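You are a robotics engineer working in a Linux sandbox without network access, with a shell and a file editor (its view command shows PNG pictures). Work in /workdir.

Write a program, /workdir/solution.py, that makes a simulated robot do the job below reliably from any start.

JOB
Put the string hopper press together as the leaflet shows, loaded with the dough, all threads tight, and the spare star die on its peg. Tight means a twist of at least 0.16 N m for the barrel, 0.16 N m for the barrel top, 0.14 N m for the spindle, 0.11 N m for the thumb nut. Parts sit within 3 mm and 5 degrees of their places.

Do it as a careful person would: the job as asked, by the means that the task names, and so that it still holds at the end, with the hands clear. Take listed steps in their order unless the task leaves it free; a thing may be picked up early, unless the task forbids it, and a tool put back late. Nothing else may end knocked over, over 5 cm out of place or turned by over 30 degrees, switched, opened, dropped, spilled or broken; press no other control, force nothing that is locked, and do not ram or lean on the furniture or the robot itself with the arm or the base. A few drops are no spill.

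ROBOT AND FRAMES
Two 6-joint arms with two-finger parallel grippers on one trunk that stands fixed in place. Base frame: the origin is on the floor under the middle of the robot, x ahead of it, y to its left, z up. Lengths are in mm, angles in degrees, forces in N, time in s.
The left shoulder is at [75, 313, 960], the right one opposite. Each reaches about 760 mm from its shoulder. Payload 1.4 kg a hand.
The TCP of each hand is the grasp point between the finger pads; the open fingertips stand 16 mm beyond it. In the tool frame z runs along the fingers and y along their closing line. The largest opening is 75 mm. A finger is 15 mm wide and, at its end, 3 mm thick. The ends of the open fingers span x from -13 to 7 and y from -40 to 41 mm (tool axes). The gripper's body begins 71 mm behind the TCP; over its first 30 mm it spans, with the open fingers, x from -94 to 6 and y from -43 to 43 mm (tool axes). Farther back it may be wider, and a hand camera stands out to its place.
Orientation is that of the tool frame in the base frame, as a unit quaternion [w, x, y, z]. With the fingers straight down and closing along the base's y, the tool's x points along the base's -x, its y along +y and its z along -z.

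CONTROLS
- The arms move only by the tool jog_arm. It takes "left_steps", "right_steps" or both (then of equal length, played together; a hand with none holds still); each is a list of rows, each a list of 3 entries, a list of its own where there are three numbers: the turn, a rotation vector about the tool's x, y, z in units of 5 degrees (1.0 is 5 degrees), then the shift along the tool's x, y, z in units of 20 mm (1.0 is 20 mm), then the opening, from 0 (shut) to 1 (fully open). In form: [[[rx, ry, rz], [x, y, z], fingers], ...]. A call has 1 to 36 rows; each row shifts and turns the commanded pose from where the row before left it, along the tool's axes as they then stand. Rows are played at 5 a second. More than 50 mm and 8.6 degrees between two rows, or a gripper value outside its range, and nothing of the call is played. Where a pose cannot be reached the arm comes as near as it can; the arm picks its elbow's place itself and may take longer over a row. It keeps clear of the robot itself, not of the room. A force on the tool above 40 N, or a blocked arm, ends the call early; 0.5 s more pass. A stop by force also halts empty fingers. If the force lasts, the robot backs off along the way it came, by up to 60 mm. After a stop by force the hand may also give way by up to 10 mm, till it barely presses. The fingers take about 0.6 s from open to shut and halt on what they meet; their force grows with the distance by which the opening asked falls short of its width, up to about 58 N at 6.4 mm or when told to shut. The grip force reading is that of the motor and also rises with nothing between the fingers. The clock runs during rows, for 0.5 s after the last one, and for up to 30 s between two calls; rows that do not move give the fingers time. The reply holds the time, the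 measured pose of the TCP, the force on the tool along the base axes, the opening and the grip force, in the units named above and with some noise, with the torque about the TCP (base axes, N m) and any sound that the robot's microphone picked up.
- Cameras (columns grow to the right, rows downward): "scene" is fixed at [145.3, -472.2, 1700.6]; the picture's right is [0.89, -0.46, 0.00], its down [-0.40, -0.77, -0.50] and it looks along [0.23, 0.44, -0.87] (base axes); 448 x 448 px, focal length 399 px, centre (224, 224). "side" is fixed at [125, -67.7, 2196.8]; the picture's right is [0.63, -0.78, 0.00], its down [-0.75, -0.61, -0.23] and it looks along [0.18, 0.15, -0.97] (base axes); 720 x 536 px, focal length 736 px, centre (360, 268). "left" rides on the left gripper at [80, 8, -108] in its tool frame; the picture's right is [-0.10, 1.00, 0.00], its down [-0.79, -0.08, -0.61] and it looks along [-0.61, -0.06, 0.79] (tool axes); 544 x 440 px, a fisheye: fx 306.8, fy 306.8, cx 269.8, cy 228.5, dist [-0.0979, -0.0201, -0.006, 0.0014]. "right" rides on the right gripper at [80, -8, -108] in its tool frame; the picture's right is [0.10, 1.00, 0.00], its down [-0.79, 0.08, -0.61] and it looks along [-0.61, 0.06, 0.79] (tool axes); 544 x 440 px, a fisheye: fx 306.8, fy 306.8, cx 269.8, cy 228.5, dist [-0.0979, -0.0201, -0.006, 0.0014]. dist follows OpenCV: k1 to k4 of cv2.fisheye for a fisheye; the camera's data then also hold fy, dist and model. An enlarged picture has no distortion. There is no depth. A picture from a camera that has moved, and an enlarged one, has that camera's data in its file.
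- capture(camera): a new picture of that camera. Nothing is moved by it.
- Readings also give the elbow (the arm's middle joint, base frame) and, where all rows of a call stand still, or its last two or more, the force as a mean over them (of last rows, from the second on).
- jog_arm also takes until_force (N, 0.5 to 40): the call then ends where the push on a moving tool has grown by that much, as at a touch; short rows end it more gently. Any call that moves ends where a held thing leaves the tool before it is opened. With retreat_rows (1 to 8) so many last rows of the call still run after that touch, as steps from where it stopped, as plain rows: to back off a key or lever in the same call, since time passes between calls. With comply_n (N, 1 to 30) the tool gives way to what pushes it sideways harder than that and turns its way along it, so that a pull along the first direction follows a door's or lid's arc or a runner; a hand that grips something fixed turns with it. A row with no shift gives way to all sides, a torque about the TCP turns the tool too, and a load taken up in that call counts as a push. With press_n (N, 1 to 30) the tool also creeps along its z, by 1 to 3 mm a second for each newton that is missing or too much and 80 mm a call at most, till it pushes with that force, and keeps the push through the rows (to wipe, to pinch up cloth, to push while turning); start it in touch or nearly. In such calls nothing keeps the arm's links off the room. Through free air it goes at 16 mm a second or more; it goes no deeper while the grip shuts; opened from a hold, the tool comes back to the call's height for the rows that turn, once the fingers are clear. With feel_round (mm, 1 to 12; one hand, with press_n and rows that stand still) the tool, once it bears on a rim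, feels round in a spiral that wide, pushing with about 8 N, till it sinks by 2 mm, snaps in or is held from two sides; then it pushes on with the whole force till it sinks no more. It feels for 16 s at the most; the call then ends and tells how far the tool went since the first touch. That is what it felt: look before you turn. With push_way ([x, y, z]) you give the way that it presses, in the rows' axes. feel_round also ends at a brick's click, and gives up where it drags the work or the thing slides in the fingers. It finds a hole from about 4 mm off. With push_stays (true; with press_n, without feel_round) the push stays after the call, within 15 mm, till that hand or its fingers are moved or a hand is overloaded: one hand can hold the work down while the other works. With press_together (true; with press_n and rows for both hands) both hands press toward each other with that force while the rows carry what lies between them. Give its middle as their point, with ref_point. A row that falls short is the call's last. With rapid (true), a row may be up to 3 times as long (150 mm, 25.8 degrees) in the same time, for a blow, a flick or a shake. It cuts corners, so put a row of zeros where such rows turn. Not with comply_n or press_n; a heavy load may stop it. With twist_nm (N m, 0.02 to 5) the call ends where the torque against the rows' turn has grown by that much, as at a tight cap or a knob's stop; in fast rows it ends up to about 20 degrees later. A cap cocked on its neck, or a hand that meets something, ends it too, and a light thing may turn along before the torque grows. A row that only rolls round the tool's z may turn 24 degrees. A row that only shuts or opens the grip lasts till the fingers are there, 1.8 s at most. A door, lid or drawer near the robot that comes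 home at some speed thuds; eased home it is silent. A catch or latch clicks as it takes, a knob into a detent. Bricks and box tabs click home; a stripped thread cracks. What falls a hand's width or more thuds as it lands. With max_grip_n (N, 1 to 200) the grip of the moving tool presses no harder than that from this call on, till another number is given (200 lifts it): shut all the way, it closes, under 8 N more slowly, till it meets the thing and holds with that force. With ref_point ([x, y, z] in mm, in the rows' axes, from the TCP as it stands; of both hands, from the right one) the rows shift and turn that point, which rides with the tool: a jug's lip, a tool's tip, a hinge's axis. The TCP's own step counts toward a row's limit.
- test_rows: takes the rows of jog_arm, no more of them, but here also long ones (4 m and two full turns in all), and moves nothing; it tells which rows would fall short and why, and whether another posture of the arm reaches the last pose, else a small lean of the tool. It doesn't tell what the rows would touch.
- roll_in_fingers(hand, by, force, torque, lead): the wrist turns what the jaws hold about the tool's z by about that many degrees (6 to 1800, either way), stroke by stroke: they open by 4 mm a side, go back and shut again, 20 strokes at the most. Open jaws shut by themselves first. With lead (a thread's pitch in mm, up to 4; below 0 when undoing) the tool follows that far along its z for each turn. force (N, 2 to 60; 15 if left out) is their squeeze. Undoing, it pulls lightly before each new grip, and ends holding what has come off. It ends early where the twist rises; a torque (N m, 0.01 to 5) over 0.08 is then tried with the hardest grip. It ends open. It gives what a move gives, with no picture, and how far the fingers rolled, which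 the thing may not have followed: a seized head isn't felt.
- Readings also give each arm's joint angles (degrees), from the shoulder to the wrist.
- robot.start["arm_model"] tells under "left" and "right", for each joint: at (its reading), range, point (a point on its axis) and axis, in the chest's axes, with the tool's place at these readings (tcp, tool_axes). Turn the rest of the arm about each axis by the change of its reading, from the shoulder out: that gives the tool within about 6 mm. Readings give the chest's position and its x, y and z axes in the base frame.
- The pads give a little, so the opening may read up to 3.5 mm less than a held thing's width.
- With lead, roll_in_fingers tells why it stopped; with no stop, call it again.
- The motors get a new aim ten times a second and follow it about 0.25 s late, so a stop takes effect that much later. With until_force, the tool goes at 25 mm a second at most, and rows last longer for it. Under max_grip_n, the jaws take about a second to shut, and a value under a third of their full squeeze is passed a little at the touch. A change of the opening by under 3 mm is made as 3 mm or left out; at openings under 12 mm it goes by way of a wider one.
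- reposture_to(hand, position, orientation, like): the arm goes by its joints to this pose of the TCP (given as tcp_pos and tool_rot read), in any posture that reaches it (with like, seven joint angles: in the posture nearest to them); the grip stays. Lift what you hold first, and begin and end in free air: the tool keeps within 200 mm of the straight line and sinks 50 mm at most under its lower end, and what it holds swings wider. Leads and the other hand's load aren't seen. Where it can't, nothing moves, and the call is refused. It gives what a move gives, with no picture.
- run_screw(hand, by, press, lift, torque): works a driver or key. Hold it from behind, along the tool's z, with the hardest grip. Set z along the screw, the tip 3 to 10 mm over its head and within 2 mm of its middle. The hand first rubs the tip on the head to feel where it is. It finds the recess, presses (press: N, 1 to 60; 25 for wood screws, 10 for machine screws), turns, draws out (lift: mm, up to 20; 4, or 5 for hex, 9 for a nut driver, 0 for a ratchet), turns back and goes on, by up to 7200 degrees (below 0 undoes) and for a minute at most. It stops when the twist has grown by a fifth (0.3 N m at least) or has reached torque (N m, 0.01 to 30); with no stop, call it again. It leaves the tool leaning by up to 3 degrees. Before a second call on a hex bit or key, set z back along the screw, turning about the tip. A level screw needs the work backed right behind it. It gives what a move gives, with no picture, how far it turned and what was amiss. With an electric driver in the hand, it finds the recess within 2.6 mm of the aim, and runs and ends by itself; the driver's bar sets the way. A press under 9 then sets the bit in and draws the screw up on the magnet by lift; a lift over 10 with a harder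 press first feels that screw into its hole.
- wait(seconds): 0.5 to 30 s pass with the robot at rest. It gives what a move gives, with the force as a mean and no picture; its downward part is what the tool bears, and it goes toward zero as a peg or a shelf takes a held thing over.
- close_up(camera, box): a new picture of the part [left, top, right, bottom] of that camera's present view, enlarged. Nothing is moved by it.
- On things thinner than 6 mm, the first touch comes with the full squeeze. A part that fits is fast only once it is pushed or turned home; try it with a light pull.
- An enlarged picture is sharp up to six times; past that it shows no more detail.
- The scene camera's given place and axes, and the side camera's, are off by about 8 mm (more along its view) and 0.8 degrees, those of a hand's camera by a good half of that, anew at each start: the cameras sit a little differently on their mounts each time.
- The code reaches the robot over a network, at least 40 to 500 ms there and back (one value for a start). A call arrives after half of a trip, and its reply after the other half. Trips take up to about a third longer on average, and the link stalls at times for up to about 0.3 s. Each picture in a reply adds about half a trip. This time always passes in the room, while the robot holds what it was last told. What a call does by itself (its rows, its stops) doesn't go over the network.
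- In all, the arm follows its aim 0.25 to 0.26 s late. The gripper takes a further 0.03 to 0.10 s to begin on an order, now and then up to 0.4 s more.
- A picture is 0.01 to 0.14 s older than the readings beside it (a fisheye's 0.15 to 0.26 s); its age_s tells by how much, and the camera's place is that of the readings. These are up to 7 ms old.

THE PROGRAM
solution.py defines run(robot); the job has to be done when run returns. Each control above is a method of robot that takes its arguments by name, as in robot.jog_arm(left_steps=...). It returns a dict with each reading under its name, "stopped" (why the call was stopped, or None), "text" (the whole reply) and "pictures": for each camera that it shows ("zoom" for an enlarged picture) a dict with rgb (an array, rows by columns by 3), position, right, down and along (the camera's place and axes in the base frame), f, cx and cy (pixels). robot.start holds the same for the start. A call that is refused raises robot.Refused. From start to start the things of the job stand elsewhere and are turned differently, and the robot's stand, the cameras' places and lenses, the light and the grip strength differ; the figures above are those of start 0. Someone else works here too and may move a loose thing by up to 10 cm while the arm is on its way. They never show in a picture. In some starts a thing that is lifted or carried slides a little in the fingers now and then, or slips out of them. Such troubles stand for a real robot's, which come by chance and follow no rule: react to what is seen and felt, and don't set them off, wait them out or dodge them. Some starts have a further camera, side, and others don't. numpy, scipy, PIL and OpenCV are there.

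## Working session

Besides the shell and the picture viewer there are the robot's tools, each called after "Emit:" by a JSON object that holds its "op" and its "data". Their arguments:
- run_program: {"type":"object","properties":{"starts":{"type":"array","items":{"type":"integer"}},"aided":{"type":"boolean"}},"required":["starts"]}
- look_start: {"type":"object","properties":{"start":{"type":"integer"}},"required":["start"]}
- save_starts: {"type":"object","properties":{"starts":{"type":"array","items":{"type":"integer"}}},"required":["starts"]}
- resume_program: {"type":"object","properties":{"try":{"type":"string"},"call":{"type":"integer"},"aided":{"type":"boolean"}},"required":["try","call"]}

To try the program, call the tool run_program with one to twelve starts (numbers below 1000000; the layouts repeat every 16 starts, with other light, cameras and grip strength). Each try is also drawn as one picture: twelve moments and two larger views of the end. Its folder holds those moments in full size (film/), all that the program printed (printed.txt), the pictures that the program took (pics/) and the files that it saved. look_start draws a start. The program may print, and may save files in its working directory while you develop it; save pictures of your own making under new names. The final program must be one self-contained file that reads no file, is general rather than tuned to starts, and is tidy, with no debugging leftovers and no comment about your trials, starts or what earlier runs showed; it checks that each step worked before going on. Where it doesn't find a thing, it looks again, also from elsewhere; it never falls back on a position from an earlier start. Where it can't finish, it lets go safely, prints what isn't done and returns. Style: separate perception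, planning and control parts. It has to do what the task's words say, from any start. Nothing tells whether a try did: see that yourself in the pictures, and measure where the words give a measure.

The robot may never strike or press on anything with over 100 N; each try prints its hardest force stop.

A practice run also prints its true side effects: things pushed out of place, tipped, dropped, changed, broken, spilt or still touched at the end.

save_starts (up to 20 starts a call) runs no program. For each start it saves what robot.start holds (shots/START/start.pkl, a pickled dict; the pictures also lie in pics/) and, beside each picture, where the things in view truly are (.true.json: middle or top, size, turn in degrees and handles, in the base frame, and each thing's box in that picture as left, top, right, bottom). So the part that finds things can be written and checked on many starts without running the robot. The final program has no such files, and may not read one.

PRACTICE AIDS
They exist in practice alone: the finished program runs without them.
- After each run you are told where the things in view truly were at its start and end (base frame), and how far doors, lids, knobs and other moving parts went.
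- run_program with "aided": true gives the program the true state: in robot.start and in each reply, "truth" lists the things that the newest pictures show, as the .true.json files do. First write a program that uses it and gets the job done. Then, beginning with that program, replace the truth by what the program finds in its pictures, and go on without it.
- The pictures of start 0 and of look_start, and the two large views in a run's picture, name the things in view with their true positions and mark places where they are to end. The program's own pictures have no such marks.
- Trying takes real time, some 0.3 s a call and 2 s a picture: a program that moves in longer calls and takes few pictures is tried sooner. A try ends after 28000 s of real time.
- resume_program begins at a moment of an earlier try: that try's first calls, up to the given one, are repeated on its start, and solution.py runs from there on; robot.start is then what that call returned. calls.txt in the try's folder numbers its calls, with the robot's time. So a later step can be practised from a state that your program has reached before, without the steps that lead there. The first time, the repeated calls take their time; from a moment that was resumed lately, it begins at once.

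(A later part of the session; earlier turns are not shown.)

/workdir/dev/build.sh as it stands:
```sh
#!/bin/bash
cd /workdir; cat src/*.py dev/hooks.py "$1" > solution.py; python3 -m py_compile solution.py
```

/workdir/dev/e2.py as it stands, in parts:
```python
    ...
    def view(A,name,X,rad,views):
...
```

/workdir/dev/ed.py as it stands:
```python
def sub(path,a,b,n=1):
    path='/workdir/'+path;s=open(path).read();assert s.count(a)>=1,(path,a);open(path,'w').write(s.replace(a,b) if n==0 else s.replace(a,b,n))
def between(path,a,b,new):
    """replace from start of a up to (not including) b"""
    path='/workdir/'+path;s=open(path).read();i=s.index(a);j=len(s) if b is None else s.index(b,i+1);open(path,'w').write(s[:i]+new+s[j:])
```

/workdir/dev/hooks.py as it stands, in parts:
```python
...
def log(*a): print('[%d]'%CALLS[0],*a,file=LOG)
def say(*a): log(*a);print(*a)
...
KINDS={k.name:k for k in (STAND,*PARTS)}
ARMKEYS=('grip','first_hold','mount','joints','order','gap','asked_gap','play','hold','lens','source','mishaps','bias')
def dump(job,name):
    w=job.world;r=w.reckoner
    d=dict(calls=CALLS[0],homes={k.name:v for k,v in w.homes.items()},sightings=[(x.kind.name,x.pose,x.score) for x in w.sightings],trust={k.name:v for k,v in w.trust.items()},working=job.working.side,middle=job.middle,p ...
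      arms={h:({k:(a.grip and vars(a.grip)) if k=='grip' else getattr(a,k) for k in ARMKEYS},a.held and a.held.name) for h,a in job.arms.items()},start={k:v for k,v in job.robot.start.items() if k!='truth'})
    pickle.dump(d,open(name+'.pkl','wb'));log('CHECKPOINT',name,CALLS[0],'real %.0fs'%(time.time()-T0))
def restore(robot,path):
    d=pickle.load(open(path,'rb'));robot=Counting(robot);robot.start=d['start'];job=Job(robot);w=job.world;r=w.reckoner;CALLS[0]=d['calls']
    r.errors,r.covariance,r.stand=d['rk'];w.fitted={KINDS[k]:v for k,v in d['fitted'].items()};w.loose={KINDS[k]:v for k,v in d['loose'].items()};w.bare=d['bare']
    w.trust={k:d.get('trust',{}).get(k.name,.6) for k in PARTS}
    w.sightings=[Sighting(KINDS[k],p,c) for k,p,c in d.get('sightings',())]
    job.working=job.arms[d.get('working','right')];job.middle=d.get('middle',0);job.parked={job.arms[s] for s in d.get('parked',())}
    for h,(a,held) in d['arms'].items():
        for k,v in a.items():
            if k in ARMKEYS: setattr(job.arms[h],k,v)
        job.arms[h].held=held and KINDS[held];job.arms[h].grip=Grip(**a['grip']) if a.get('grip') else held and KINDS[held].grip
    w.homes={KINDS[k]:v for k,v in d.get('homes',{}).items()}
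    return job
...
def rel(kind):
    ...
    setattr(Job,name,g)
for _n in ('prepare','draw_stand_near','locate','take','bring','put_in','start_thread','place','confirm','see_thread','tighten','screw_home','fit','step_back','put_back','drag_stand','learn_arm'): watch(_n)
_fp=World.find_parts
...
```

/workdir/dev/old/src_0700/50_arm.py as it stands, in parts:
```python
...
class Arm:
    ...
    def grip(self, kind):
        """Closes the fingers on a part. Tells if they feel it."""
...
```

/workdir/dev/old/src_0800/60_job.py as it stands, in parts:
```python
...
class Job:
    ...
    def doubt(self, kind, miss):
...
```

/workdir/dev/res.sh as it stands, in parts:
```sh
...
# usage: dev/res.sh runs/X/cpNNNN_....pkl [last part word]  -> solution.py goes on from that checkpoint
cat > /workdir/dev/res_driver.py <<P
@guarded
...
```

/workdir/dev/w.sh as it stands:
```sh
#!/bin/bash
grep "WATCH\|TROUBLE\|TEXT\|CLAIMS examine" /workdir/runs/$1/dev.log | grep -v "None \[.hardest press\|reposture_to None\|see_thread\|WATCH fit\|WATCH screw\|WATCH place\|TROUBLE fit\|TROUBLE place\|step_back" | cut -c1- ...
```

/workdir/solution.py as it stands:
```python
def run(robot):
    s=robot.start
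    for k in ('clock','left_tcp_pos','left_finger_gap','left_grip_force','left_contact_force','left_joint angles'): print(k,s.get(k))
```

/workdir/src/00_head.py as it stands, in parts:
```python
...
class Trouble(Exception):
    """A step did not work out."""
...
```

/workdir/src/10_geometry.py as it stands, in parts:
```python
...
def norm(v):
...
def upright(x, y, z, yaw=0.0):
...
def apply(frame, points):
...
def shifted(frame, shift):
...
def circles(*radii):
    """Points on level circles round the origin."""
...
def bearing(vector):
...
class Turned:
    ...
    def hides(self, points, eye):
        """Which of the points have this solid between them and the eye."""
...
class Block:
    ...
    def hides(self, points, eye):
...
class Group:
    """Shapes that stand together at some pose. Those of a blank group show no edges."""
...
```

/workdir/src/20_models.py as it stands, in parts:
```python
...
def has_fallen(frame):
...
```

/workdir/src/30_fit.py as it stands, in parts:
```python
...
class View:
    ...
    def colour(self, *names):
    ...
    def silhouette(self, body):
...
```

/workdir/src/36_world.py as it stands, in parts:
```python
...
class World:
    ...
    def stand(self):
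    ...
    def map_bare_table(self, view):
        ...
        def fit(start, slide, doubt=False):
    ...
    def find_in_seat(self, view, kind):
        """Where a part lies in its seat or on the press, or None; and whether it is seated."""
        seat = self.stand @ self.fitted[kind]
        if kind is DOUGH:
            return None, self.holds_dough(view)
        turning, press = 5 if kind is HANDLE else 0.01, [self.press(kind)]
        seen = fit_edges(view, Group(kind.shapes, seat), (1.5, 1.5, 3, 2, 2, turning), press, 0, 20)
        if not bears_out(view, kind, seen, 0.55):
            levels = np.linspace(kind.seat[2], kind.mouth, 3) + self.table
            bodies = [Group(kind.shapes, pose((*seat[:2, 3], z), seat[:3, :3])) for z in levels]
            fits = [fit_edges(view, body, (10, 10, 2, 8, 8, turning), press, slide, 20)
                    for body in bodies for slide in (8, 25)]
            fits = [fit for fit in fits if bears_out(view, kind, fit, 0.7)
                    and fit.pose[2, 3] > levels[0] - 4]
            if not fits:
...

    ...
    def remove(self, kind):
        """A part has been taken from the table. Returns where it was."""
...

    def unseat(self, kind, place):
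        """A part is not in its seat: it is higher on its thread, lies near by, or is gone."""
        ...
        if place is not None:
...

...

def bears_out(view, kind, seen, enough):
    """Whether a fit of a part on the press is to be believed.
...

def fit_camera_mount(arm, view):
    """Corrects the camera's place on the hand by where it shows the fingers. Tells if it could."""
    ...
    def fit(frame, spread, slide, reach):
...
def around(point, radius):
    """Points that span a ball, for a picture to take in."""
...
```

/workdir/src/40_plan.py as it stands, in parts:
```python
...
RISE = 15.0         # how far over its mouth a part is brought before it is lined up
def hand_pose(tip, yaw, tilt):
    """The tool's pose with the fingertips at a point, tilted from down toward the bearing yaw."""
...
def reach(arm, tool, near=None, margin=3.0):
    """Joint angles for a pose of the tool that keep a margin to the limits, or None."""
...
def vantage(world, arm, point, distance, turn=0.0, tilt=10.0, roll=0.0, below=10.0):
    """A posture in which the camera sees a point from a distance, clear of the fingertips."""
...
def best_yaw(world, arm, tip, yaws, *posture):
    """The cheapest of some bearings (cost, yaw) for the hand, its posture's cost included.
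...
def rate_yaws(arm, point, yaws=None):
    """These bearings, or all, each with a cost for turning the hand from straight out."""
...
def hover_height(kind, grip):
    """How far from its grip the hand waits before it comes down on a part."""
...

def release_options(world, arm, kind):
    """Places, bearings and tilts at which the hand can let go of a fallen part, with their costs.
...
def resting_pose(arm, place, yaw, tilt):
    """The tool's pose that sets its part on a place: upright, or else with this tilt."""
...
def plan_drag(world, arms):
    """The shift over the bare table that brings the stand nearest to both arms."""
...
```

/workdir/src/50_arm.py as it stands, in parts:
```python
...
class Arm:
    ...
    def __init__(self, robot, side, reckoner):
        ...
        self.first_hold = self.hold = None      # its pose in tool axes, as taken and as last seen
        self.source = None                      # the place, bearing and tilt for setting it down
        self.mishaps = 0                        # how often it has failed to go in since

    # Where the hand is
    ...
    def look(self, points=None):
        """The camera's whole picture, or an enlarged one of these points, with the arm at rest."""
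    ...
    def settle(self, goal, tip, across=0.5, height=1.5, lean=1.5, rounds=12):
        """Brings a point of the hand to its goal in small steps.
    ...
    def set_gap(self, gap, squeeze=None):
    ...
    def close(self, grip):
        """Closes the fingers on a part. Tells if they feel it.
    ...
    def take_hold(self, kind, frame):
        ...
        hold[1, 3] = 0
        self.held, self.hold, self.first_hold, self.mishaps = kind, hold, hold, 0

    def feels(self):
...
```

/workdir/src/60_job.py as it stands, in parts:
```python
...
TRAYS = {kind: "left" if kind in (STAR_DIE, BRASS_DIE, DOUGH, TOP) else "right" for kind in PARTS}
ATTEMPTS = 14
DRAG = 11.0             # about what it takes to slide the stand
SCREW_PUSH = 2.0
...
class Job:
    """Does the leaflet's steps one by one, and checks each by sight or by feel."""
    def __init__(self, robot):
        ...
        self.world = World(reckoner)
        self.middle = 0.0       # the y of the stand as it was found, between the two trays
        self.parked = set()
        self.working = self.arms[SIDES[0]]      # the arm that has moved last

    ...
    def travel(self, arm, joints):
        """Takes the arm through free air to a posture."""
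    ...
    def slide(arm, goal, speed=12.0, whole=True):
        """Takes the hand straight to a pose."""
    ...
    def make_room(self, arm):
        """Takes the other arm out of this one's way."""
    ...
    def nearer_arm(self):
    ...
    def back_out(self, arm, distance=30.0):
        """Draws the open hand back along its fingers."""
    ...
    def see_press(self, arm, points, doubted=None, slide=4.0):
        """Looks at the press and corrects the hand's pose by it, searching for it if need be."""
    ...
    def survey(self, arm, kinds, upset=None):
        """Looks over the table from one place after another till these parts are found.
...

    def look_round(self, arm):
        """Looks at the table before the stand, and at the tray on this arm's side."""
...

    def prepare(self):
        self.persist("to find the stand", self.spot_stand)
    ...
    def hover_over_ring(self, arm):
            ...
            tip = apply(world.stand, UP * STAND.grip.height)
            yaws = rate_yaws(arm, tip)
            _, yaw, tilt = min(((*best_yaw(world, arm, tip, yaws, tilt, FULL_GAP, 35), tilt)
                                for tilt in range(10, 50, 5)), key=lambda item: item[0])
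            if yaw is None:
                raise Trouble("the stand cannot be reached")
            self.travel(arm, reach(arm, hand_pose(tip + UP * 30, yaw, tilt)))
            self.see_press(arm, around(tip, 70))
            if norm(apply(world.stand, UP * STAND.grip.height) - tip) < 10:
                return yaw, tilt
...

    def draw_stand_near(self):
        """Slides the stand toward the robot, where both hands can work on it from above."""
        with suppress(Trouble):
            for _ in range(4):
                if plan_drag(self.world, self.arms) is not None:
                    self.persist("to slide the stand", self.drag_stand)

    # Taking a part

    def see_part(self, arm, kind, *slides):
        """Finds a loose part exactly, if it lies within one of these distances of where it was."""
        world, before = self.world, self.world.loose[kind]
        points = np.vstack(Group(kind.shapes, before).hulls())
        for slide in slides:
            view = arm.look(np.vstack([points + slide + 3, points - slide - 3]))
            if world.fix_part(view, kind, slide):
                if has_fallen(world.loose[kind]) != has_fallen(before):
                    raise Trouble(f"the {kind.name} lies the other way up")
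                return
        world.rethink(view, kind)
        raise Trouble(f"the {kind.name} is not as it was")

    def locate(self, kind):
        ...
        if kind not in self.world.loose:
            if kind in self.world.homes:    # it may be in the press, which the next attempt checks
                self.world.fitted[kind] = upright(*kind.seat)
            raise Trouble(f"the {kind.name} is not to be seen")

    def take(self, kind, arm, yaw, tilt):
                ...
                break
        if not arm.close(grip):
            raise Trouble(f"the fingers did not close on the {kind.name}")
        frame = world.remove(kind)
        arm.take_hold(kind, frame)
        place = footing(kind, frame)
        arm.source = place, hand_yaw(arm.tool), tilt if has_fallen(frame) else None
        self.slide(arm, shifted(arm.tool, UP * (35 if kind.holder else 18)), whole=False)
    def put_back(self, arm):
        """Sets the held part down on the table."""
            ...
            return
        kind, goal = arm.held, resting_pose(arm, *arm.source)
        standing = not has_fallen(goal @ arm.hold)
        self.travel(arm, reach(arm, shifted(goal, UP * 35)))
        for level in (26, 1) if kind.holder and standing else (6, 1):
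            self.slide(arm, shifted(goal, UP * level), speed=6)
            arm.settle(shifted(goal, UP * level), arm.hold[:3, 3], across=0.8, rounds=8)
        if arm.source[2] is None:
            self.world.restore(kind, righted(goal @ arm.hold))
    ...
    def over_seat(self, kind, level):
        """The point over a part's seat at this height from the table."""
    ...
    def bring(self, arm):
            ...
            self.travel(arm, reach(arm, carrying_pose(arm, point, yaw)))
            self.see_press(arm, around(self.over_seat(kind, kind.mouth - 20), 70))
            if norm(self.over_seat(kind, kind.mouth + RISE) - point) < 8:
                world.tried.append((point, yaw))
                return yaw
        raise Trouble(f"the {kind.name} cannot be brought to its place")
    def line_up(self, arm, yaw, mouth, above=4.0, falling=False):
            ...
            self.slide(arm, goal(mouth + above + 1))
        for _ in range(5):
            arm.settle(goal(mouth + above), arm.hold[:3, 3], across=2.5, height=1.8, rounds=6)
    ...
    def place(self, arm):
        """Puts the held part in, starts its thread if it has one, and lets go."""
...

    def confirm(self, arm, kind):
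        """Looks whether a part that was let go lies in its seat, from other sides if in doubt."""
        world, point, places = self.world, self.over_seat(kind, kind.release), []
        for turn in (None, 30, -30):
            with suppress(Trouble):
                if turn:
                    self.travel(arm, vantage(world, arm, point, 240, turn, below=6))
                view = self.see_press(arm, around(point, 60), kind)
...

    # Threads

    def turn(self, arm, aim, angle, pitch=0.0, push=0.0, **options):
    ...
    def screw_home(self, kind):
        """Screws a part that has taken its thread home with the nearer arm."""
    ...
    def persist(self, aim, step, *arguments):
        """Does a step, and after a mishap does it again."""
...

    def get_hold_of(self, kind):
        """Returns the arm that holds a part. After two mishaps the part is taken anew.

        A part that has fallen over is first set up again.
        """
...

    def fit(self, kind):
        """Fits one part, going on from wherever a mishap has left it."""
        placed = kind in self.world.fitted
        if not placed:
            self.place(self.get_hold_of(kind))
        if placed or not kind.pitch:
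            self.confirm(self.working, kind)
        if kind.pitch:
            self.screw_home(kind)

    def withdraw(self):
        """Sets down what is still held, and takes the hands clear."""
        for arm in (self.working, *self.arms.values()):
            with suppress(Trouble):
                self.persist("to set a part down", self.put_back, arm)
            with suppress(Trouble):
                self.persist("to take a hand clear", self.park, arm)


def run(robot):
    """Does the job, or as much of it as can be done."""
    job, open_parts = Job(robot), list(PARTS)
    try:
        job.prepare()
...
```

```bash
cd /workdir && python3 - <<'P'
import sys;sys.path.insert(0,'/workdir/dev')
from ed import *
between('src/36_world.py','def bears_out(','def fit_camera_mount(','''def bears_out(view, kind, seen, edges, colour):
    """Whether a fit of a part on the press shows these shares of its edges and of its colour.

    The ring has much the same edges as the brass die, which must therefore show more of both.
    """
    if kind is BRASS_DIE:
        edges = colour = 0.85
    inside = view.silhouette(Group(kind.shapes, seen.pose))
    return seen.support > edges and cv2.mean(view.colour(*kind.colours), inside)[0] >= colour


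''')
sub('src/36_world.py','bears_out(view, kind, seen, 0.55):','bears_out(view, kind, seen, 0.55, 0):')
sub('src/36_world.py','bears_out(view, kind, fit, 0.7)','bears_out(view, kind, fit, 0.7, 0.3)')

# planning: the peg must be in sight
sub('src/40_plan.py','''    else:
        yaws = rate_yaws(arm, tip)
    rise = RISE''','''    else:
        yaws = rate_yaws(arm, tip)
    if kind is STAR_DIE:    # The ring should not stand between the camera and the peg.
        rim, press = tip + circles(kind.radius)[::3] + UP * RISE, world.press()
        eyes = [apply(hand_pose(tip + UP * RISE, yaw, tilt), arm.mount[:3, 3]) for _, yaw in yaws]
        yaws = [(cost + 40 * press.hides(rim, eye).mean(), yaw)
                for (cost, yaw), eye in zip(yaws, eyes)]
    rise = RISE''')

# arm: remember the grasp
sub('src/50_arm.py','''        self.source = None                      # the place, bearing and tilt for setting it down
''','''        self.source = None                      # the place, bearing and tilt for setting it down
        self.taken_at = None                    # the tool's pose as the fingers closed on it
''')
sub('src/50_arm.py','''        self.held, self.hold, self.first_hold, self.mishaps = kind, hold, hold, 0
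''','''        self.held, self.hold, self.first_hold = kind, hold, hold
        self.taken_at, self.mishaps = self.tool, 0
''')
sub('dev/hooks.py',"'source','mishaps'","'source','taken_at','mishaps'")

J='src/60_job.py'
sub(J,'''        kind, goal = arm.held, resting_pose(arm, *arm.source)
        standing = not has_fallen(goal @ arm.hold)
        self.travel(arm, reach(arm, shifted(goal, UP * 35)))
''','''        kind, goal = arm.held, resting_pose(arm, *arm.source)
        rise = UP * min(hover_height(kind, arm.grip), 35)
        if reach(arm, shifted(goal, rise)) is None:
            goal = arm.taken_at
        standing = not has_fallen(goal @ arm.hold)
        self.travel(arm, reach(arm, shifted(goal, rise), margin=1))
''')
sub(J,'''        self.middle = 0.0       # the y of the stand as it was found, between the two trays
''','''        self.middle = 0.0       # the y of the stand as it was found, between the two trays
        self.berth = np.zeros(3)                # where the stand was after it was last slid
''')
between(J,'    def look_round(self','    def prepare(self','''    def look_before_stand(self, arm):
        """Looks where the table is bare between the stand and the robot."""
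        world = self.world
        self.make_room(arm)
        self.travel(arm, vantage(world, arm, world.stand[:3, 3] - (110, 0, 0), 370, 0, 0, 0, 20))
        world.map_bare_table(arm.look())

    def look_round(self, arm):
        self.look_before_stand(arm)
        self.survey(arm, [kind for kind in PARTS if TRAYS[kind] == arm.side])

''')
between(J,'    def draw_stand_near(self','    # Taking a part','''    def draw_stand_near(self):
        """Slides the stand toward the robot, where both hands can work on it from above."""
        with suppress(Trouble):
            for _ in range(4):
                if plan_drag(self.world, self.arms) is not None:
                    self.persist("to slide the stand", self.drag_stand)
        self.berth = self.world.stand[:3, 3]

    def has_strayed(self):
        """Whether the stand has been moved away while it can still be taken by its ring."""
        ring = self.world.stand[:3, 3]
        farther = max(norm(ring - arm.foot) - norm(self.berth - arm.foot)
                      for arm in self.arms.values())
        return farther > 30 and BARREL not in self.world.fitted

    def fetch_stand_back(self):
        self.put_back(self.working)
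        with suppress(Trouble):
            self.look_before_stand(self.nearer_arm())
        self.draw_stand_near()

''')
sub(J,'''            self.see_press(arm, around(self.over_seat(kind, kind.mouth - 20), 70))
''','''            self.see_press(arm, around(self.over_seat(kind, kind.mouth - 20), 70))
            if self.has_strayed():
                raise Trouble("the stand has been moved")
''')
sub(J,'''        if not arm.close(grip):
            raise Trouble(f"the fingers did not close on the {kind.name}")
        frame = world.remove(kind)
''','''        if not arm.close(grip):
            if norm(world.loose[kind][:3, 3] - apply(world.stand, kind.seat)) < 10:
                world.suppose_seated(kind)      # the fingers may have nudged it in
            raise Trouble(f"the fingers did not close on the {kind.name}")
        frame = world.remove(kind)
''')
sub(J,'''            if kind in self.world.homes:    # it may be in the press, which the next attempt checks
                self.world.fitted[kind] = upright(*kind.seat)
''','''            if kind in self.world.homes:
                self.world.suppose_seated(kind)
''')
sub('src/36_world.py','''    def unseat(self, kind, place):''','''    def suppose_seated(self, kind):
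        """A part may have got into its seat by chance, which is still to be checked."""
        if kind in self.loose:
            self.remove(kind)
        self.fitted[kind] = upright(*kind.seat)

    def unseat(self, kind, place):''')
between(J,'    def get_hold_of(self','        for _ in range(5):','''    def get_hold_of(self, kind):
        """Returns the arm that holds a part. One that has fallen over is first set up again."""
        world, arms = self.world, self.arms.values()
''')
between(J,'    def fit(self, kind)','    def withdraw(self','''    def fit(self, kind):
        """Fits one part, going on from wherever a mishap has left it.

        If it has twice failed to go in, it is set down and the part under it is checked again.
        """
        world, under = self.world, UNDERLIES.get(kind)
        if self.working.held and self.working.mishaps > 1:
            self.put_back(self.working)
            if under in world.fitted:
                self.confirm(self.working, under, (0, 30, -30))
        if under and under not in world.fitted:
            self.fit(under)
        if self.has_strayed():
            self.fetch_stand_back()
        placed = kind in world.fitted
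        if not placed:
            self.place(self.get_hold_of(kind))
        if placed or not kind.pitch:
            self.confirm(self.working, kind)
        if kind.pitch:
            self.screw_home(kind)

''')
sub(J,'''ATTEMPTS = 14
''','''# The loose parts that are in the way of the next one unless they lie in their seats.
UNDERLIES = {BARREL: BRASS_DIE, TOP: PISTON, NUT: HANDLE}
ATTEMPTS = 14
''')
sub(J,'''    def confirm(self, arm, kind):
        """Looks whether a part that was let go lies in its seat, from other sides if in doubt."""
        world, point, places = self.world, self.over_seat(kind, kind.release), []
        for turn in (None, 30, -30):
            with suppress(Trouble):
                if turn:
''','''    def confirm(self, arm, kind, turns=(None, 30, -30)):
        """Looks whether a part lies in its seat: from where the hand is, then from other sides."""
        world, point, places = self.world, self.over_seat(kind, kind.release), []
        for turn in turns:
            with suppress(Trouble):
                if turn is not None:
''')
P
python3 dev/lint.py; awk 'length>100' src/*.py; cd dev; python3 t51.py
```

```text
never used: ['run', '_']
edges ['eye']
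hides ['eye']
no docstring: ['stand_shapes', 'note']
('star die', 'in') Y Y Y Y Y Y Y Y Y Y Y Y Y Y
('brass die', 'in') Y Y Y Y Y Y Y Y Y Y Y Y Y Y
('barrel', 'absent') - - - - - - - - - - - - - -
('barrel', 'in') Y Y Y Y Y Y Y Y Y Y Y Y Y Y
('dough', 'absent') - - - - - - - - - - - - - -
('dough', 'in') Y Y Y Y Y Y Y Y Y Y Y Y Y Y
('piston', 'absent') - - - - - - - - - - - - - -
('piston', 'in') Y Y Y Y Y Y Y Y Y Y Y Y Y Y
('barrel top', 'absent') - - - - - - - - - - - - - -
('barrel top', 'in') Y Y Y Y Y Y Y Y Y Y Y Y Y Y
('spindle', 'absent') - - - - - - - - - - - - - -
('spindle', 'in') Y Y Y Y Y Y Y Y Y Y Y Y Y Y
('cross handle', 'absent') - - - - - - - - - - - - - -
('cross handle', 'in') Y Y Y Y Y Y Y Y Y Y Y Y Y Y
('thumb nut', 'absent') - - - - - - - - - - - - - -
('thumb nut', 'in') Y Y Y Y Y Y Y Y Y Y Y Y Y Y
('brass die', 'absent') - - - - - - - - - - - - -
('star die', 'absent') - - - - - - - - - - - - -
```

```bash
cd /workdir && python3 - <<'P'
import sys;sys.path.insert(0,'/workdir/dev')
from ed import *
sub('dev/hooks.py',"middle=job.middle,","middle=job.middle,berth=job.berth,")
sub('dev/hooks.py',"job.middle=d.get('middle',0);","job.middle=d.get('middle',0);job.berth=d.get('berth',r.stand[:3,3]);")
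P
ls runs/083_start161/cp* runs/083_start151/cp* | head -60 | tr '\n' ' '
cat > dev/x70.py <<'P'
@guarded
def run(robot):
    import glob
    job=restore(robot,glob.glob('/workdir/runs/083_start161/cp*_fit_die.pkl') and sorted(glob.glob('/workdir/runs/083_start161/cp*_fit_die.pkl'))[0]);w=job.world
    offs=[(19,0),(-8,9),(0,-8),(5,0),(-2,2.5)];seat=Job.over_seat;state={'off':(0,0)}
    put=Job.put_in
    def put_in(s,arm,yaw):
        off=offs.pop(0) if offs and arm.held is BRASS_DIE else (0,0);log('WATCH OFFSET',off)
        Job.over_seat=lambda s,k,l:seat(s,k,l)+(*off,0)
        try: put(s,arm,yaw)
        finally: Job.over_seat=seat
    Job.put_in=put_in
    try: job.persist('to fit the die',job.fit,BRASS_DIE)
    except Trouble as t: say('Stopped',t)
    job.withdraw();say('calls',CALLS[0],offs)
P
dev/build.sh dev/x70.py
```

```text
runs/083_start151/cp0053_prepare_.pkl runs/083_start151/cp0086_draw_stand_near_.pkl runs/083_start151/cp0096_take_die.pkl runs/083_start151/cp0124_place_die.pkl runs/083_start151/cp0125_fit_die.pkl runs/083_start151/cp0135_take_die.pkl runs/083_start151/cp0149_place_die.pkl runs/083_start151/cp0150_fit_die.pkl runs/083_start151/cp0163_take_barrel.pkl runs/083_start151/cp0186_place_barrel.pkl runs/083_start151/cp0254_fit_barrel.pkl runs/083_start151/cp0271_take_dough.pkl runs/083_start151/cp0294_place_dough.pkl runs/083_start151/cp0295_fit_dough.pkl runs/083_start151/cp0306_take_piston.pkl runs/083_start151/cp0337_place_piston.pkl runs/083_start151/cp0338_fit_piston.pkl runs/083_start151/cp0353_take_top.pkl runs/083_start151/cp0372_place_top.pkl runs/083_start151/cp0431_fit_top.pkl runs/083_start151/cp0444_take_spindle.pkl runs/083_start151/cp0455_place_spindle.pkl runs/083_start151/cp0544_fit_spindle.pkl runs/083_start151/cp0555_take_handle.pkl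 runs/083_start151/cp0584_place_handle.pkl runs/083_start151/cp0585_fit_handle.pkl runs/083_start151/cp0592_take_nut.pkl runs/083_start151/cp0609_place_nut.pkl runs/083_start151/cp0766_fit_nut.pkl runs/083_start161/cp0061_prepare_.pkl runs/083_start161/cp0099_draw_stand_near_.pkl runs/083_start161/cp0109_take_die.pkl runs/083_start161/cp0131_place_die.pkl runs/083_start161/cp0132_fit_die.pkl runs/083_start161/cp0141_take_die.pkl runs/083_start161/cp0158_place_die.pkl runs/083_start161/cp0159_fit_die.pkl runs/083_start161/cp0168_take_barrel.pkl runs/083_start161/cp0189_place_barrel.pkl runs/083_start161/cp0253_fit_barrel.pkl runs/083_start161/cp0263_take_dough.pkl runs/083_start161/cp0273_place_dough.pkl runs/083_start161/cp0274_fit_dough.pkl runs/083_start161/cp0285_take_piston.pkl runs/083_start161/cp0300_place_piston.pkl runs/083_start161/cp0301_fit_piston.pkl runs/083_start161/cp0312_take_top.pkl runs/083_start161/cp0330_place_top.pkl runs/083_start161/cp0393_fit_top.pkl runs/083_start161/cp0404_take_spindle.pkl runs/083_start161/cp0417_place_spindle.pkl runs/083_start161/cp0503_fit_spindle.pkl runs/083_start161/cp0516_take_handle.pkl runs/083_start161/cp0523_fit_handle.pkl runs/083_start161/cp0530_take_nut.pkl runs/083_start161/cp0552_take_nut.pkl runs/083_start161/cp0584_take_nut.pkl runs/083_start161/cp0600_place_nut.pkl runs/083_start161/cp0714_fit_nut.pkl 
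```

Emit:
{"op": "resume_program", "data": {"try": "083_start161", "call": 132, "aided": true}}

```text
start 161: the program ran to its end; ended at 695 s after 339 calls; force stops 0; side effects: none; picture: runs/086_start161/film.png
truly, at the start (base frame, mm): press stand middle [513.0, 50.0, 761.0], turned -79.0 degrees; brass die middle [312.0, 243.0, 735.0], turned -87.0 degrees; star die middle [307.0, 348.0, 735.0], turned -87.0 degrees; dough roll middle [386.0, 327.0, 751.0], turned -103.0 degrees; piston middle [303.0, -156.0, 736.0], turned -88.0 degrees; cross handle middle [380.0, -203.0, 731.0], turned -88.0 degrees; barrel middle [457.0, -150.0, 765.0], turned -88.0 degrees; barrel top middle [432.0, 233.0, 742.0], turned 72.0 degrees; spindle middle [462.0, -255.0, 769.0], turned -88.0 degrees; thumb nut middle [307.0, -261.0, 736.0], turned -88.0 degrees; parts tray middle [380.0, -213.0, 733.0], turned -88.0 degrees; parts tray middle [374.0, 306.0, 727.0], turned -87.0 degrees; leaflet middle [720.0, 109.0, 853.0], turned -92.0 degrees
truly, at the end (base frame, mm): press stand middle [322.0, 33.0, 761.0], turned -88.0 degrees; brass die middle [323.0, 4.0, 802.0], turned -167.0 degrees; star die middle [320.0, 97.0, 741.0], turned -46.0 degrees; dough roll middle [386.0, 327.0, 751.0], turned -103.0 degrees; piston middle [303.0, -156.0, 736.0], turned -88.0 degrees; cross handle middle [380.0, -203.0, 731.0], turned -88.0 degrees; barrel middle [457.0, -150.0, 765.0], turned -88.0 degrees; barrel top middle [432.0, 233.0, 742.0], turned 72.0 degrees; spindle middle [462.0, -255.0, 769.0], turned -88.0 degrees; thumb nut middle [307.0, -261.0, 736.0], turned -88.0 degrees; parts tray middle [374.0, 306.0, 727.0], turned -87.0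 degrees; parts tray middle [380.0, -213.0, 733.0], turned -88.0 degrees; yellow t-shirt middle [432.0, 650.0, 742.0], its own corners (two of the hem, then the upper outer ends) [[381.0, 627.0, 723.0], [436.0, 656.0, 722.0], [465.0, 588.0, 721.0], [388.0, 765.0, 721.0]], the middle of its top edge [478.0, 685.0, 722.0], 22% lying open
Attempt 1 to fit the die failed: the brass die is not in its seat.
Attempt 2 to fit the die failed: the brass die is not in its seat.
Attempt 3 to fit the die failed: the fingers did not close on the brass die.
Attempt 4 to fit the die failed: the fingers did not close on the brass die.
Attempt 5 to fit the die failed: the fingers did not close on the brass die.
Attempt 6 to fit the die failed: the brass die is not in its seat.
Attempt 7 to fit the die failed: the fingers did not close on the brass die.
Attempt 8 to fit the die failed: the brass die is not in its seat.
Attempt 9 to fit the die failed: the fingers did not close on the brass die.
Attempt 10 to fit the die failed: the fingers did not close on the brass die.
Attempt 11 to fit the die failed: the brass die is not in its seat.
Attempt 12 to fit the die failed: the fingers did not close on the brass die.
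Attempt 13 to fit the die failed: the brass die is not in its seat.
Attempt 14 to fit the die failed: the fingers did not close on the brass die.
Stopped it was not possible to fit the die
calls 471 [(5, 0), (-2, 2.5)]
```

```bash
cd /workdir && dev/w.sh 086_start161 170 | head -60; grep "set_gap<close" runs/086_start161/dev.log | sed 's/lag.*gap/gap/' | cut -c1-130; cd runs/086_start161; python3 ../../dev/mont.py /workdir/dev/m.png 5 280 $(ls v0*.jpg | sed -n 8,32p)
```

```text
[143] WATCH take brass die  off [-12. 236.] z 33 yaw 1 tilt 0 stand [324.   8.] -88 
[146] WATCH bring brass die  off [2. 2.] z 94 yaw -34 tilt 0 stand [324.   8.] -88 -48.40297234331347
[146] WATCH OFFSET (19, 0)
[173] WATCH put_in brass die  off [18.  1.] z 88 yaw -34 tilt 1 stand [324.   8.] -88 
[182] TROUBLE confirm brass die the brass die is not in its seat ([342.0, 9.0, 804.0], [802.0, 805.0], -122.0, 0)
[200] WATCH take brass die  off [18.  1.] z 99 yaw -33 tilt 0 stand [324.   8.] -88 
[203] WATCH bring brass die  off [1. 1.] z 97 yaw 13 tilt 1 stand [324.   8.] -88 48.90428913347212
[203] WATCH OFFSET (-8, 9)
[216] WATCH put_in brass die  off [-9.  9.] z 86 yaw 14 tilt 0 stand [324.   8.] -88 
[225] TROUBLE confirm brass die the brass die is not in its seat ([315.0, 18.0, 804.0], [802.0, 805.0], -74.0, 0)
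[235] TROUBLE take brass die the fingers did not close on the brass die ([315.0, 18.0, 804.0], [802.0, 805.0], -74.0, 0)
[248] TROUBLE take brass die the fingers did not close on the brass die ([321.0, 19.0, 804.0], [802.0, 805.0], -74.0, 0)
[261] TROUBLE take brass die the fingers did not close on the brass die ([324.0, 18.0, 804.0], [802.0, 805.0], -73.0, 0)
[302] WATCH take brass die  off [3. 8.] z 96 yaw 15 tilt 0 stand [323.   8.] -88 
[305] WATCH bring brass die  off [ 0. -1.] z 92 yaw -76 tilt 0 stand [323.   8.] -88 -108.39600033426943
[305] WATCH OFFSET (0, -8)
[321] WATCH put_in brass die  off [ 0. -7.] z 84 yaw -76 tilt 1 stand [323.   8.] -88 
[330] TROUBLE confirm brass die the brass die is not in its seat ([322.0, 3.0, 802.0], [796.0, 809.0], -167.0, 9)
[353] TROUBLE take brass die the fingers did not close on the brass die ([322.0, 3.0, 802.0], [796.0, 809.0], -167.0, 9)
[363] TROUBLE confirm brass die the brass die is not in its seat ([322.0, 3.0, 802.0], [796.0, 809.0], -167.0, 9)
[382] TROUBLE take brass die the fingers did not close on the brass die ([322.0, 3.0, 802.0], [796.0, 809.0], -167.0, 9)
[396] TROUBLE take brass die the fingers did not close on the brass die ([322.0, 3.0, 802.0], [796.0, 809.0], -167.0, 9)
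[406] TROUBLE confirm brass die the brass die is not in its seat ([322.0, 3.0, 802.0], [796.0, 809.0], -167.0, 9)
[433] TROUBLE take brass die the fingers did not close on the brass die ([322.0, 3.0, 802.0], [796.0, 809.0], -167.0, 9)
[443] TROUBLE confirm brass die the brass die is not in its seat ([322.0, 3.0, 802.0], [796.0, 809.0], -167.0, 9)
[466] TROUBLE take brass die the fingers did not close on the brass die ([323.0, 4.0, 802.0], [797.0, 808.0], -167.0, 8)
[469] WATCH put_back None  None 
[471] WATCH put_back None  None 
[471] WATCH put_back None  None 
[142] l set_gap<close t220 tip [316.3 239.8 731.4] gap 45.8 15.4 f [-1.2  0.2  0.2] m [0.0, -0.03, 0.02]
[199] r set_gap<close t303 tip [342.2   1.9 799.3] gap 45.3 16.2 f [-0.4 -1.   0.2] m [-0.01, -0.01, 0.02]
[235] r set_gap<close t355 tip [315.4  13.2 798.2] gap 52.8 16.7 f [-0.4 -1.9  1.1] m [0.19, -0.02, 0.05]
[248] l set_gap<close t380 tip [320.3  14.5 800.3] gap 52.8 16.2 f [ 0.6 -0.2  0.3] m [0.08, -0.1, 0.01]
[261] r set_gap<close t404 tip [323.5  12.6 798.8] gap 52.8 16.8 f [1.1 0.7 1.7] m [-0.05, -0.03, -0.05]
[301] l set_gap<close t452 tip [323.6  12.8 802.8] gap 45.1 15.3 f [-0.9  1.2  1.3] m [-0.04, -0.03, 0.02]
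[353] r set_gap<close t524 tip [321.2  -2.1 798. ] gap 53.0 17.1 f [-0.7 -0.8 -0. ] m [0.03, -0.09, 0.0]
[382] r set_gap<close t561 tip [319.   -1.8 808.6] gap 38.1 0.1 f [-2.  -1.7 -0.6] m [0.02, -0.01, 0.01]
[396] l set_gap<close t587 tip [320.2   0.7 796.5] gap 53.7 16.8 f [-0.4  0.2  1.4] m [0.16, 0.18, 0.01]
[433] r set_gap<close t642 tip [322.4  -1.5 798.9] gap 53.0 17.2 f [ 0.1  0.1 -0.2] m [-0.06, 0.07, -0.02]
[466] l set_gap<close t686 tip [323.6   1.5 800.6] gap 53.7 15.9 f [ 1.  -0.6  0. ] m [0.05, -0.06, -0.1]
```

View /workdir/dev/m.png

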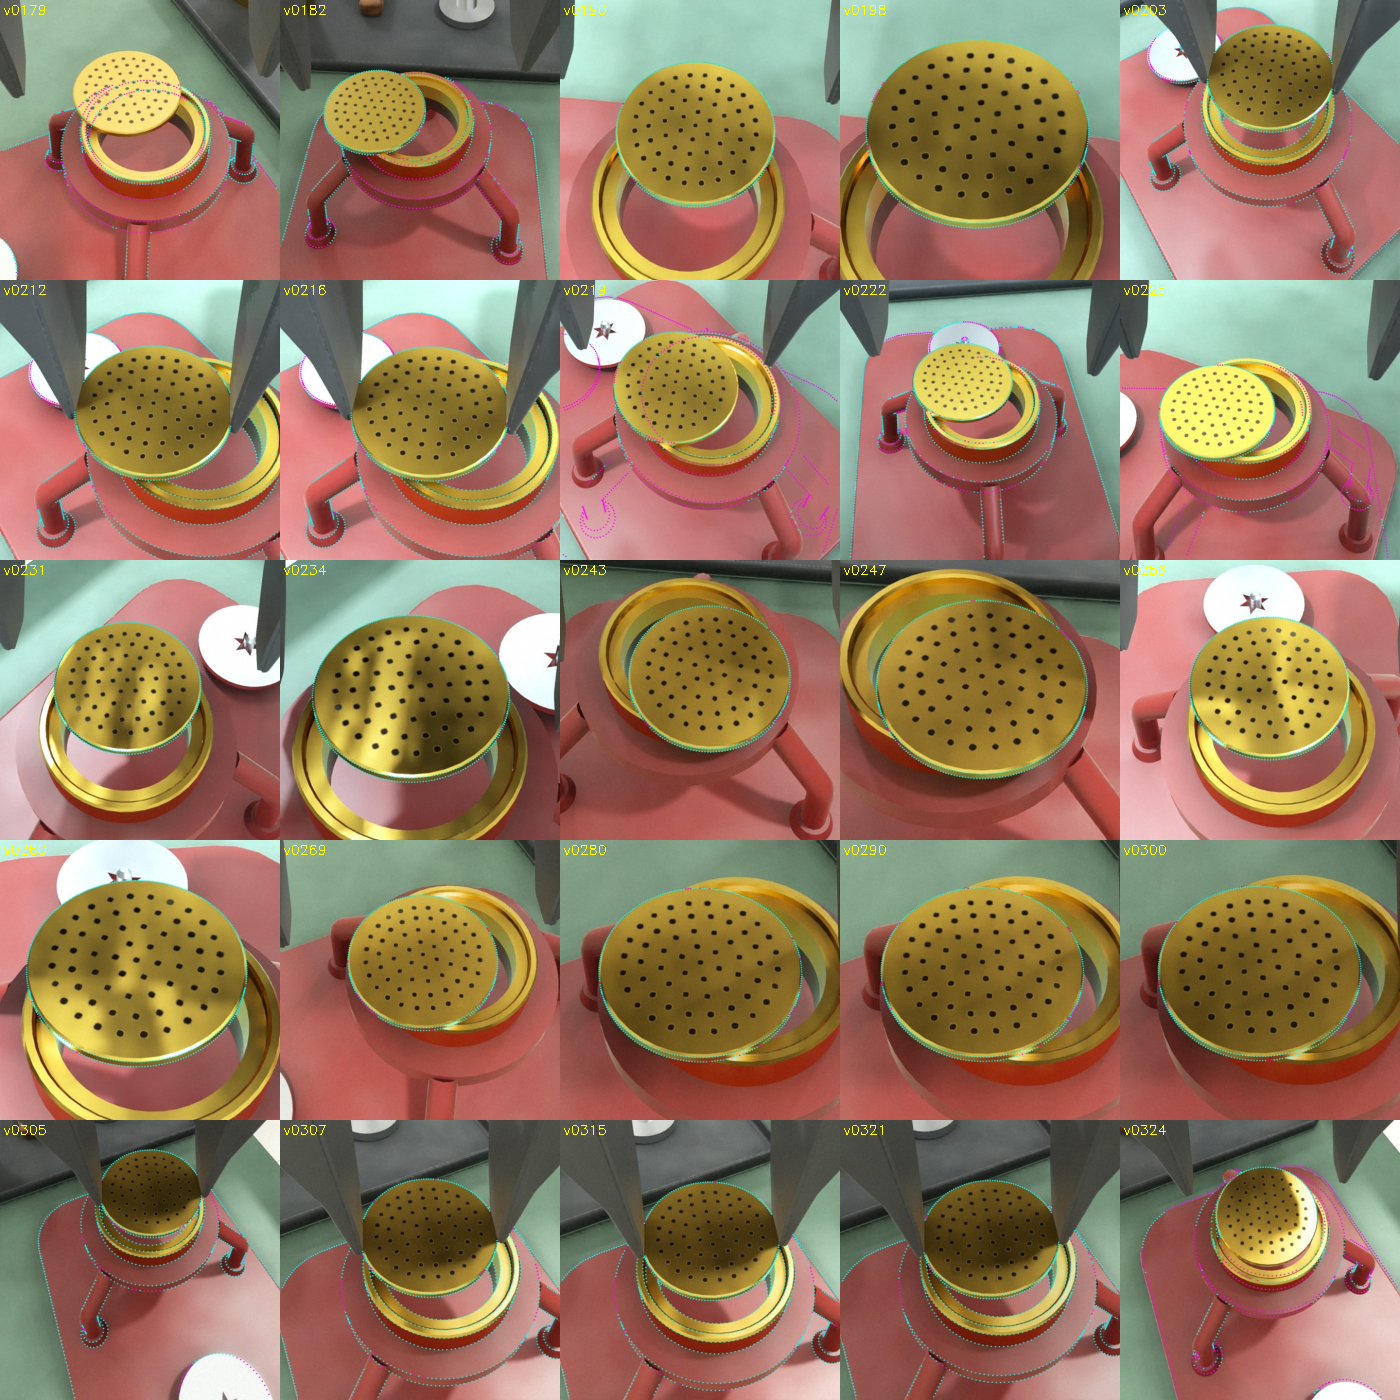

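```bash
cd /workdir && python3 - <<'P'
import sys;sys.path.insert(0,'/workdir/dev')
from ed import *
J='src/60_job.py'
sub(J,'''            if norm(world.loose[kind][:3, 3] - apply(world.stand, kind.seat)) < 10:
                world.suppose_seated(kind)      # the fingers may have nudged it in
''','')
sub(J,'''    # Threads
''','''    def nudge_die(self):
        """Pushes the brass die, which lies askew on the ring, home by closing the hand over it."""
        world, aside = self.world, self.world.off_seat(BRASS_DIE)
        arm, yaw, tilt = plan_nudge(world, self.arms.values(), bearing(aside))
        self.make_room(arm)
        arm.asked_gap = FULL_GAP
        for level in (RING_TOP + 30, RING_TOP + 8, RING_TOP + 1.5):
            goal = hand_pose(self.over_seat(BRASS_DIE, level + tilt / 15), yaw, tilt)
            if level > RING_TOP + 20:
                self.travel(arm, reach(arm, goal))
            else:
                self.slide(arm, goal)
                arm.settle(goal, FINGERTIP, across=1, height=0.8, rounds=8)
            self.see_press(arm, around(self.over_seat(BRASS_DIE, 60), 70))
        arm.settle(hand_pose(self.over_seat(BRASS_DIE, level + tilt / 15), yaw, tilt), FINGERTIP,
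                   across=1, height=0.8, rounds=8)
        arm.set_gap(BRASS_DIE.grip.width - 3, 8)
        arm.set_gap(FULL_GAP)
        self.back_out(arm)
        world.suppose_seated(BRASS_DIE)

    # Threads
''')
sub(J,'''        placed = kind in world.fitted
''','''        if kind is BRASS_DIE and kind in world.loose and norm(world.off_seat(kind)) < 12:
            self.nudge_die()
        placed = kind in world.fitted
''')
sub('src/36_world.py','''    def suppose_seated(self''','''    def off_seat(self, kind):
        return self.loose[kind][:3, 3] - apply(self.stand, kind.seat)

    def suppose_seated(self''')
sub('src/40_plan.py','''def release_options(''','''def plan_nudge(world, arms, aside):
    """The arm, its bearing and its tilt for closing the fingers over the ring from a side."""
    tip, plans = apply(world.stand, UP * RING_TOP), []
    for arm, tilt in product(arms, range(0, 50, 10)):
        yaws = [(cost + 40 * abs(np.cos(np.radians(yaw - aside))), yaw)
                for cost, yaw in rate_yaws(arm, tip)]
        cost, yaw = best_yaw(world, arm, tip, yaws, tilt, FULL_GAP, 30)
        plans.append((cost + 0.6 * tilt, (arm, yaw, tilt)))
    cost, plan = min(plans, key=lambda item: item[0])
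    if cost == np.inf:
        raise Trouble("the ring is out of reach")
    return plan


def release_options(''')
sub('dev/hooks.py',"'learn_arm'): watch","'learn_arm','nudge_die','fetch_stand_back'): watch")
P
ls runs/086_start161/cp*
cat > dev/x70.py <<'P'
@guarded
def run(robot):
    job=restore(robot,'/workdir/runs/086_start161/cp0302_take_die.pkl');w=job.world
    offs=[OFFSET];seat=Job.over_seat
    put=Job.put_in
    def put_in(s,arm,yaw):
        off=offs.pop(0) if offs and arm.held is BRASS_DIE else (0,0);log('WATCH OFFSET',off)
        Job.over_seat=lambda s,k,l:seat(s,k,l)+(*off,0)
        try: put(s,arm,yaw)
        finally: Job.over_seat=seat
    Job.put_in=put_in
    try: job.persist('to fit the die',job.fit,BRASS_DIE)
    except Trouble as t: say('Stopped',t)
    say('calls',CALLS[0],rel(BRASS_DIE))
ATTEMPTS=7
OFFSET=(0,-8)
P
dev/build.sh dev/x70.py
```

```text
runs/086_start161/cp0143_take_die.pkl
runs/086_start161/cp0175_place_die.pkl
runs/086_start161/cp0200_take_die.pkl
runs/086_start161/cp0218_place_die.pkl
runs/086_start161/cp0302_take_die.pkl
runs/086_start161/cp0323_place_die.pkl
```

Emit:
{"op": "resume_program", "data": {"try": "086_start161", "call": 302, "aided": true}}

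```text
start 161: the program ran to its end; ended at 593 s after 118 calls; force stops 0; side effects: none; picture: runs/087_start161/film.png
truly, at the start (base frame, mm): press stand middle [513.0, 50.0, 761.0], turned -79.0 degrees; brass die middle [312.0, 243.0, 735.0], turned -87.0 degrees; star die middle [307.0, 348.0, 735.0], turned -87.0 degrees; dough roll middle [386.0, 327.0, 751.0], turned -103.0 degrees; piston middle [303.0, -156.0, 736.0], turned -88.0 degrees; cross handle middle [380.0, -203.0, 731.0], turned -88.0 degrees; barrel middle [457.0, -150.0, 765.0], turned -88.0 degrees; barrel top middle [432.0, 233.0, 742.0], turned 72.0 degrees; spindle middle [462.0, -255.0, 769.0], turned -88.0 degrees; thumb nut middle [307.0, -261.0, 736.0], turned -88.0 degrees; parts tray middle [380.0, -213.0, 733.0], turned -88.0 degrees; parts tray middle [374.0, 306.0, 727.0], turned -87.0 degrees; leaflet middle [720.0, 109.0, 853.0], turned -92.0 degrees
truly, at the end (base frame, mm): press stand middle [322.0, 33.0, 761.0], turned -88.0 degrees; brass die middle [322.0, 8.0, 800.0], turned -23.0 degrees; star die middle [320.0, 97.0, 741.0], turned -46.0 degrees; dough roll middle [386.0, 327.0, 751.0], turned -103.0 degrees; piston middle [303.0, -156.0, 736.0], turned -88.0 degrees; cross handle middle [380.0, -203.0, 731.0], turned -88.0 degrees; barrel middle [457.0, -150.0, 765.0], turned -88.0 degrees; barrel top middle [432.0, 233.0, 742.0], turned 72.0 degrees; spindle middle [462.0, -255.0, 769.0], turned -88.0 degrees; thumb nut middle [307.0, -261.0, 736.0], turned -88.0 degrees; parts tray middle [380.0, -213.0, 733.0], turned -88.0 degrees; parts tray middle [374.0, 306.0, 727.0], turned -87.0 degrees; leaflet middle [720.0,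 109.0, 853.0], turned -92.0 degrees
Attempt 1 to fit the die failed: the brass die does not come to rest over its recess.
Attempt 2 to fit the die failed: a move was stopped: stopped in row 11 (left hand): the held thing left the tool; the commanded pose is now the measured one.
calls 420 off [-1. -0.] z 79 yaw 65 tilt 0 stand [323.   8.] -88
```

```bash
cd /workdir && dev/w.sh 087_start161 170 | head; cat > dev/x71.py <<'P'
@guarded
def run(robot):
    job=restore(robot,'/workdir/runs/086_start161/cp0323_place_die.pkl');w=job.world
    try: job.persist('to fit the die',job.fit,BRASS_DIE)
    except Trouble as t: say('Stopped',t)
    say('calls',CALLS[0],rel(BRASS_DIE))
ATTEMPTS=7
P
dev/build.sh dev/x71.py
```

```text
[305] WATCH bring brass die  off [-12. 236.] z 14 yaw -1 tilt 0 stand [323.   8.] -88 -48.39600033426943
[305] WATCH OFFSET (0, -8)
[375] TROUBLE put_in brass die the brass die does not come to rest over its recess ([311.0, 244.0, 735.0], [734.0, 737.0], -89.0, 0)
[384] CLAIMS examine brass die 1.00 lean 0 bearing 0 at [317. 239. 729.] ([311.0, 244.0, 735.0], [734.0, 737.0], -89.0, 0)
[384] WATCH locate brass die  off [-12. 236.] z 14 yaw -1 tilt 0 stand [323.   8.] -88 
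[391] WATCH take brass die  off [-13. 236.] z 32 yaw -1 tilt 0 stand [323.   8.] -88 
[393] TEXT jog_arm stopped in row 11 (left hand): the held thing left the tool; the commanded pose is now the measured one ['heard: thud', 'stopped in row 11 (left hand):
[394] TROUBLE bring brass die a move was stopped: stopped in row 11 (left hand): the held thing left the tool; the commanded pose is now the measured one ([344.0, 166.0, 
[400] WATCH locate brass die  off [ 21. 158.] z -1 yaw -5 tilt 24 stand [323.   8.] -88 
[409] WATCH take brass die  off [ 20. 157.] z 15 yaw -6 tilt 24 stand [323.   8.] -88 
```

Emit:
{"op": "resume_program", "data": {"try": "086_start161", "call": 323, "aided": true}}

```text
start 161: the program ran to its end; ended at 550 s after 58 calls; force stops 0; side effects: none; picture: runs/088_start161/film.png
truly, at the start (base frame, mm): press stand middle [513.0, 50.0, 761.0], turned -79.0 degrees; brass die middle [312.0, 243.0, 735.0], turned -87.0 degrees; star die middle [307.0, 348.0, 735.0], turned -87.0 degrees; dough roll middle [386.0, 327.0, 751.0], turned -103.0 degrees; piston middle [303.0, -156.0, 736.0], turned -88.0 degrees; cross handle middle [380.0, -203.0, 731.0], turned -88.0 degrees; barrel middle [457.0, -150.0, 765.0], turned -88.0 degrees; barrel top middle [432.0, 233.0, 742.0], turned 72.0 degrees; spindle middle [462.0, -255.0, 769.0], turned -88.0 degrees; thumb nut middle [307.0, -261.0, 736.0], turned -88.0 degrees; parts tray middle [380.0, -213.0, 733.0], turned -88.0 degrees; parts tray middle [374.0, 306.0, 727.0], turned -87.0 degrees; leaflet middle [720.0, 109.0, 853.0], turned -92.0 degrees
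truly, at the end (base frame, mm): press stand middle [322.0, 33.0, 761.0], turned -88.0 degrees; brass die middle [324.0, 8.0, 800.0], turned -124.0 degrees; star die middle [320.0, 97.0, 741.0], turned -46.0 degrees; dough roll middle [386.0, 327.0, 751.0], turned -103.0 degrees; piston middle [303.0, -156.0, 736.0], turned -88.0 degrees; cross handle middle [380.0, -203.0, 731.0], turned -88.0 degrees; barrel middle [457.0, -150.0, 765.0], turned -88.0 degrees; barrel top middle [432.0, 233.0, 742.0], turned 72.0 degrees; spindle middle [462.0, -255.0, 769.0], turned -88.0 degrees; thumb nut middle [307.0, -261.0, 736.0], turned -88.0 degrees; parts tray middle [380.0, -213.0, 733.0], turned -88.0 degrees; parts tray middle [374.0, 306.0, 727.0], turned -87.0 degrees; leaflet middle [720.0, 109.0, 853.0], turned -92.0 degrees
Attempt 1 to fit the die failed: the brass die is not in its seat.
calls 381 off [ 1. -0.] z 79 yaw -36 tilt 0 stand [323.   8.] -88
```

```bash
cd /workdir && dev/w.sh 088_start161 170 | head -20; tail -3 runs/086_start161/calls.txt; head -3 runs/086_start161/calls.txt
```

```text
[330] TROUBLE confirm brass die the brass die is not in its seat ([311.0, 244.0, 735.0], [734.0, 737.0], -89.0, 0)
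[340] CLAIMS examine brass die 1.00 lean 0 bearing 0 at [315. 239. 730.] ([311.0, 244.0, 735.0], [734.0, 737.0], -89.0, 0)
[340] WATCH locate brass die  off [-12. 236.] z 14 yaw -1 tilt 0 stand [323.   8.] -88 
[349] WATCH take brass die  off [-12. 235.] z 32 yaw -1 tilt 0 stand [323.   8.] -88 
[352] WATCH bring brass die  off [0. 1.] z 95 yaw -36 tilt 0 stand [323.   8.] -88 -48.288077387663364
[378] WATCH put_in brass die  off [ 1. -0.] z 86 yaw -36 tilt 0 stand [323.   8.] -88 
[381] WATCH confirm brass die est z 79.0 off [ 1. -0.] z 79 yaw -36 tilt 0 stand [323.   8.] -88 
469 690.0 s jog_arm
470 690.8 s reposture_to
471 694.8 s jog_arm
1 2.2 s reposture_to
2 5.6 s jog_arm
3 6.4 s reposture_to
```

```bash
cd /workdir && sed -i "s#086_start161/cp0302_take_die#083_start161/cp0141_take_die#; s/^OFFSET=.*/OFFSET=(0,-7)/" dev/x70.py && dev/build.sh dev/x70.py
```

```text
(no output)
```

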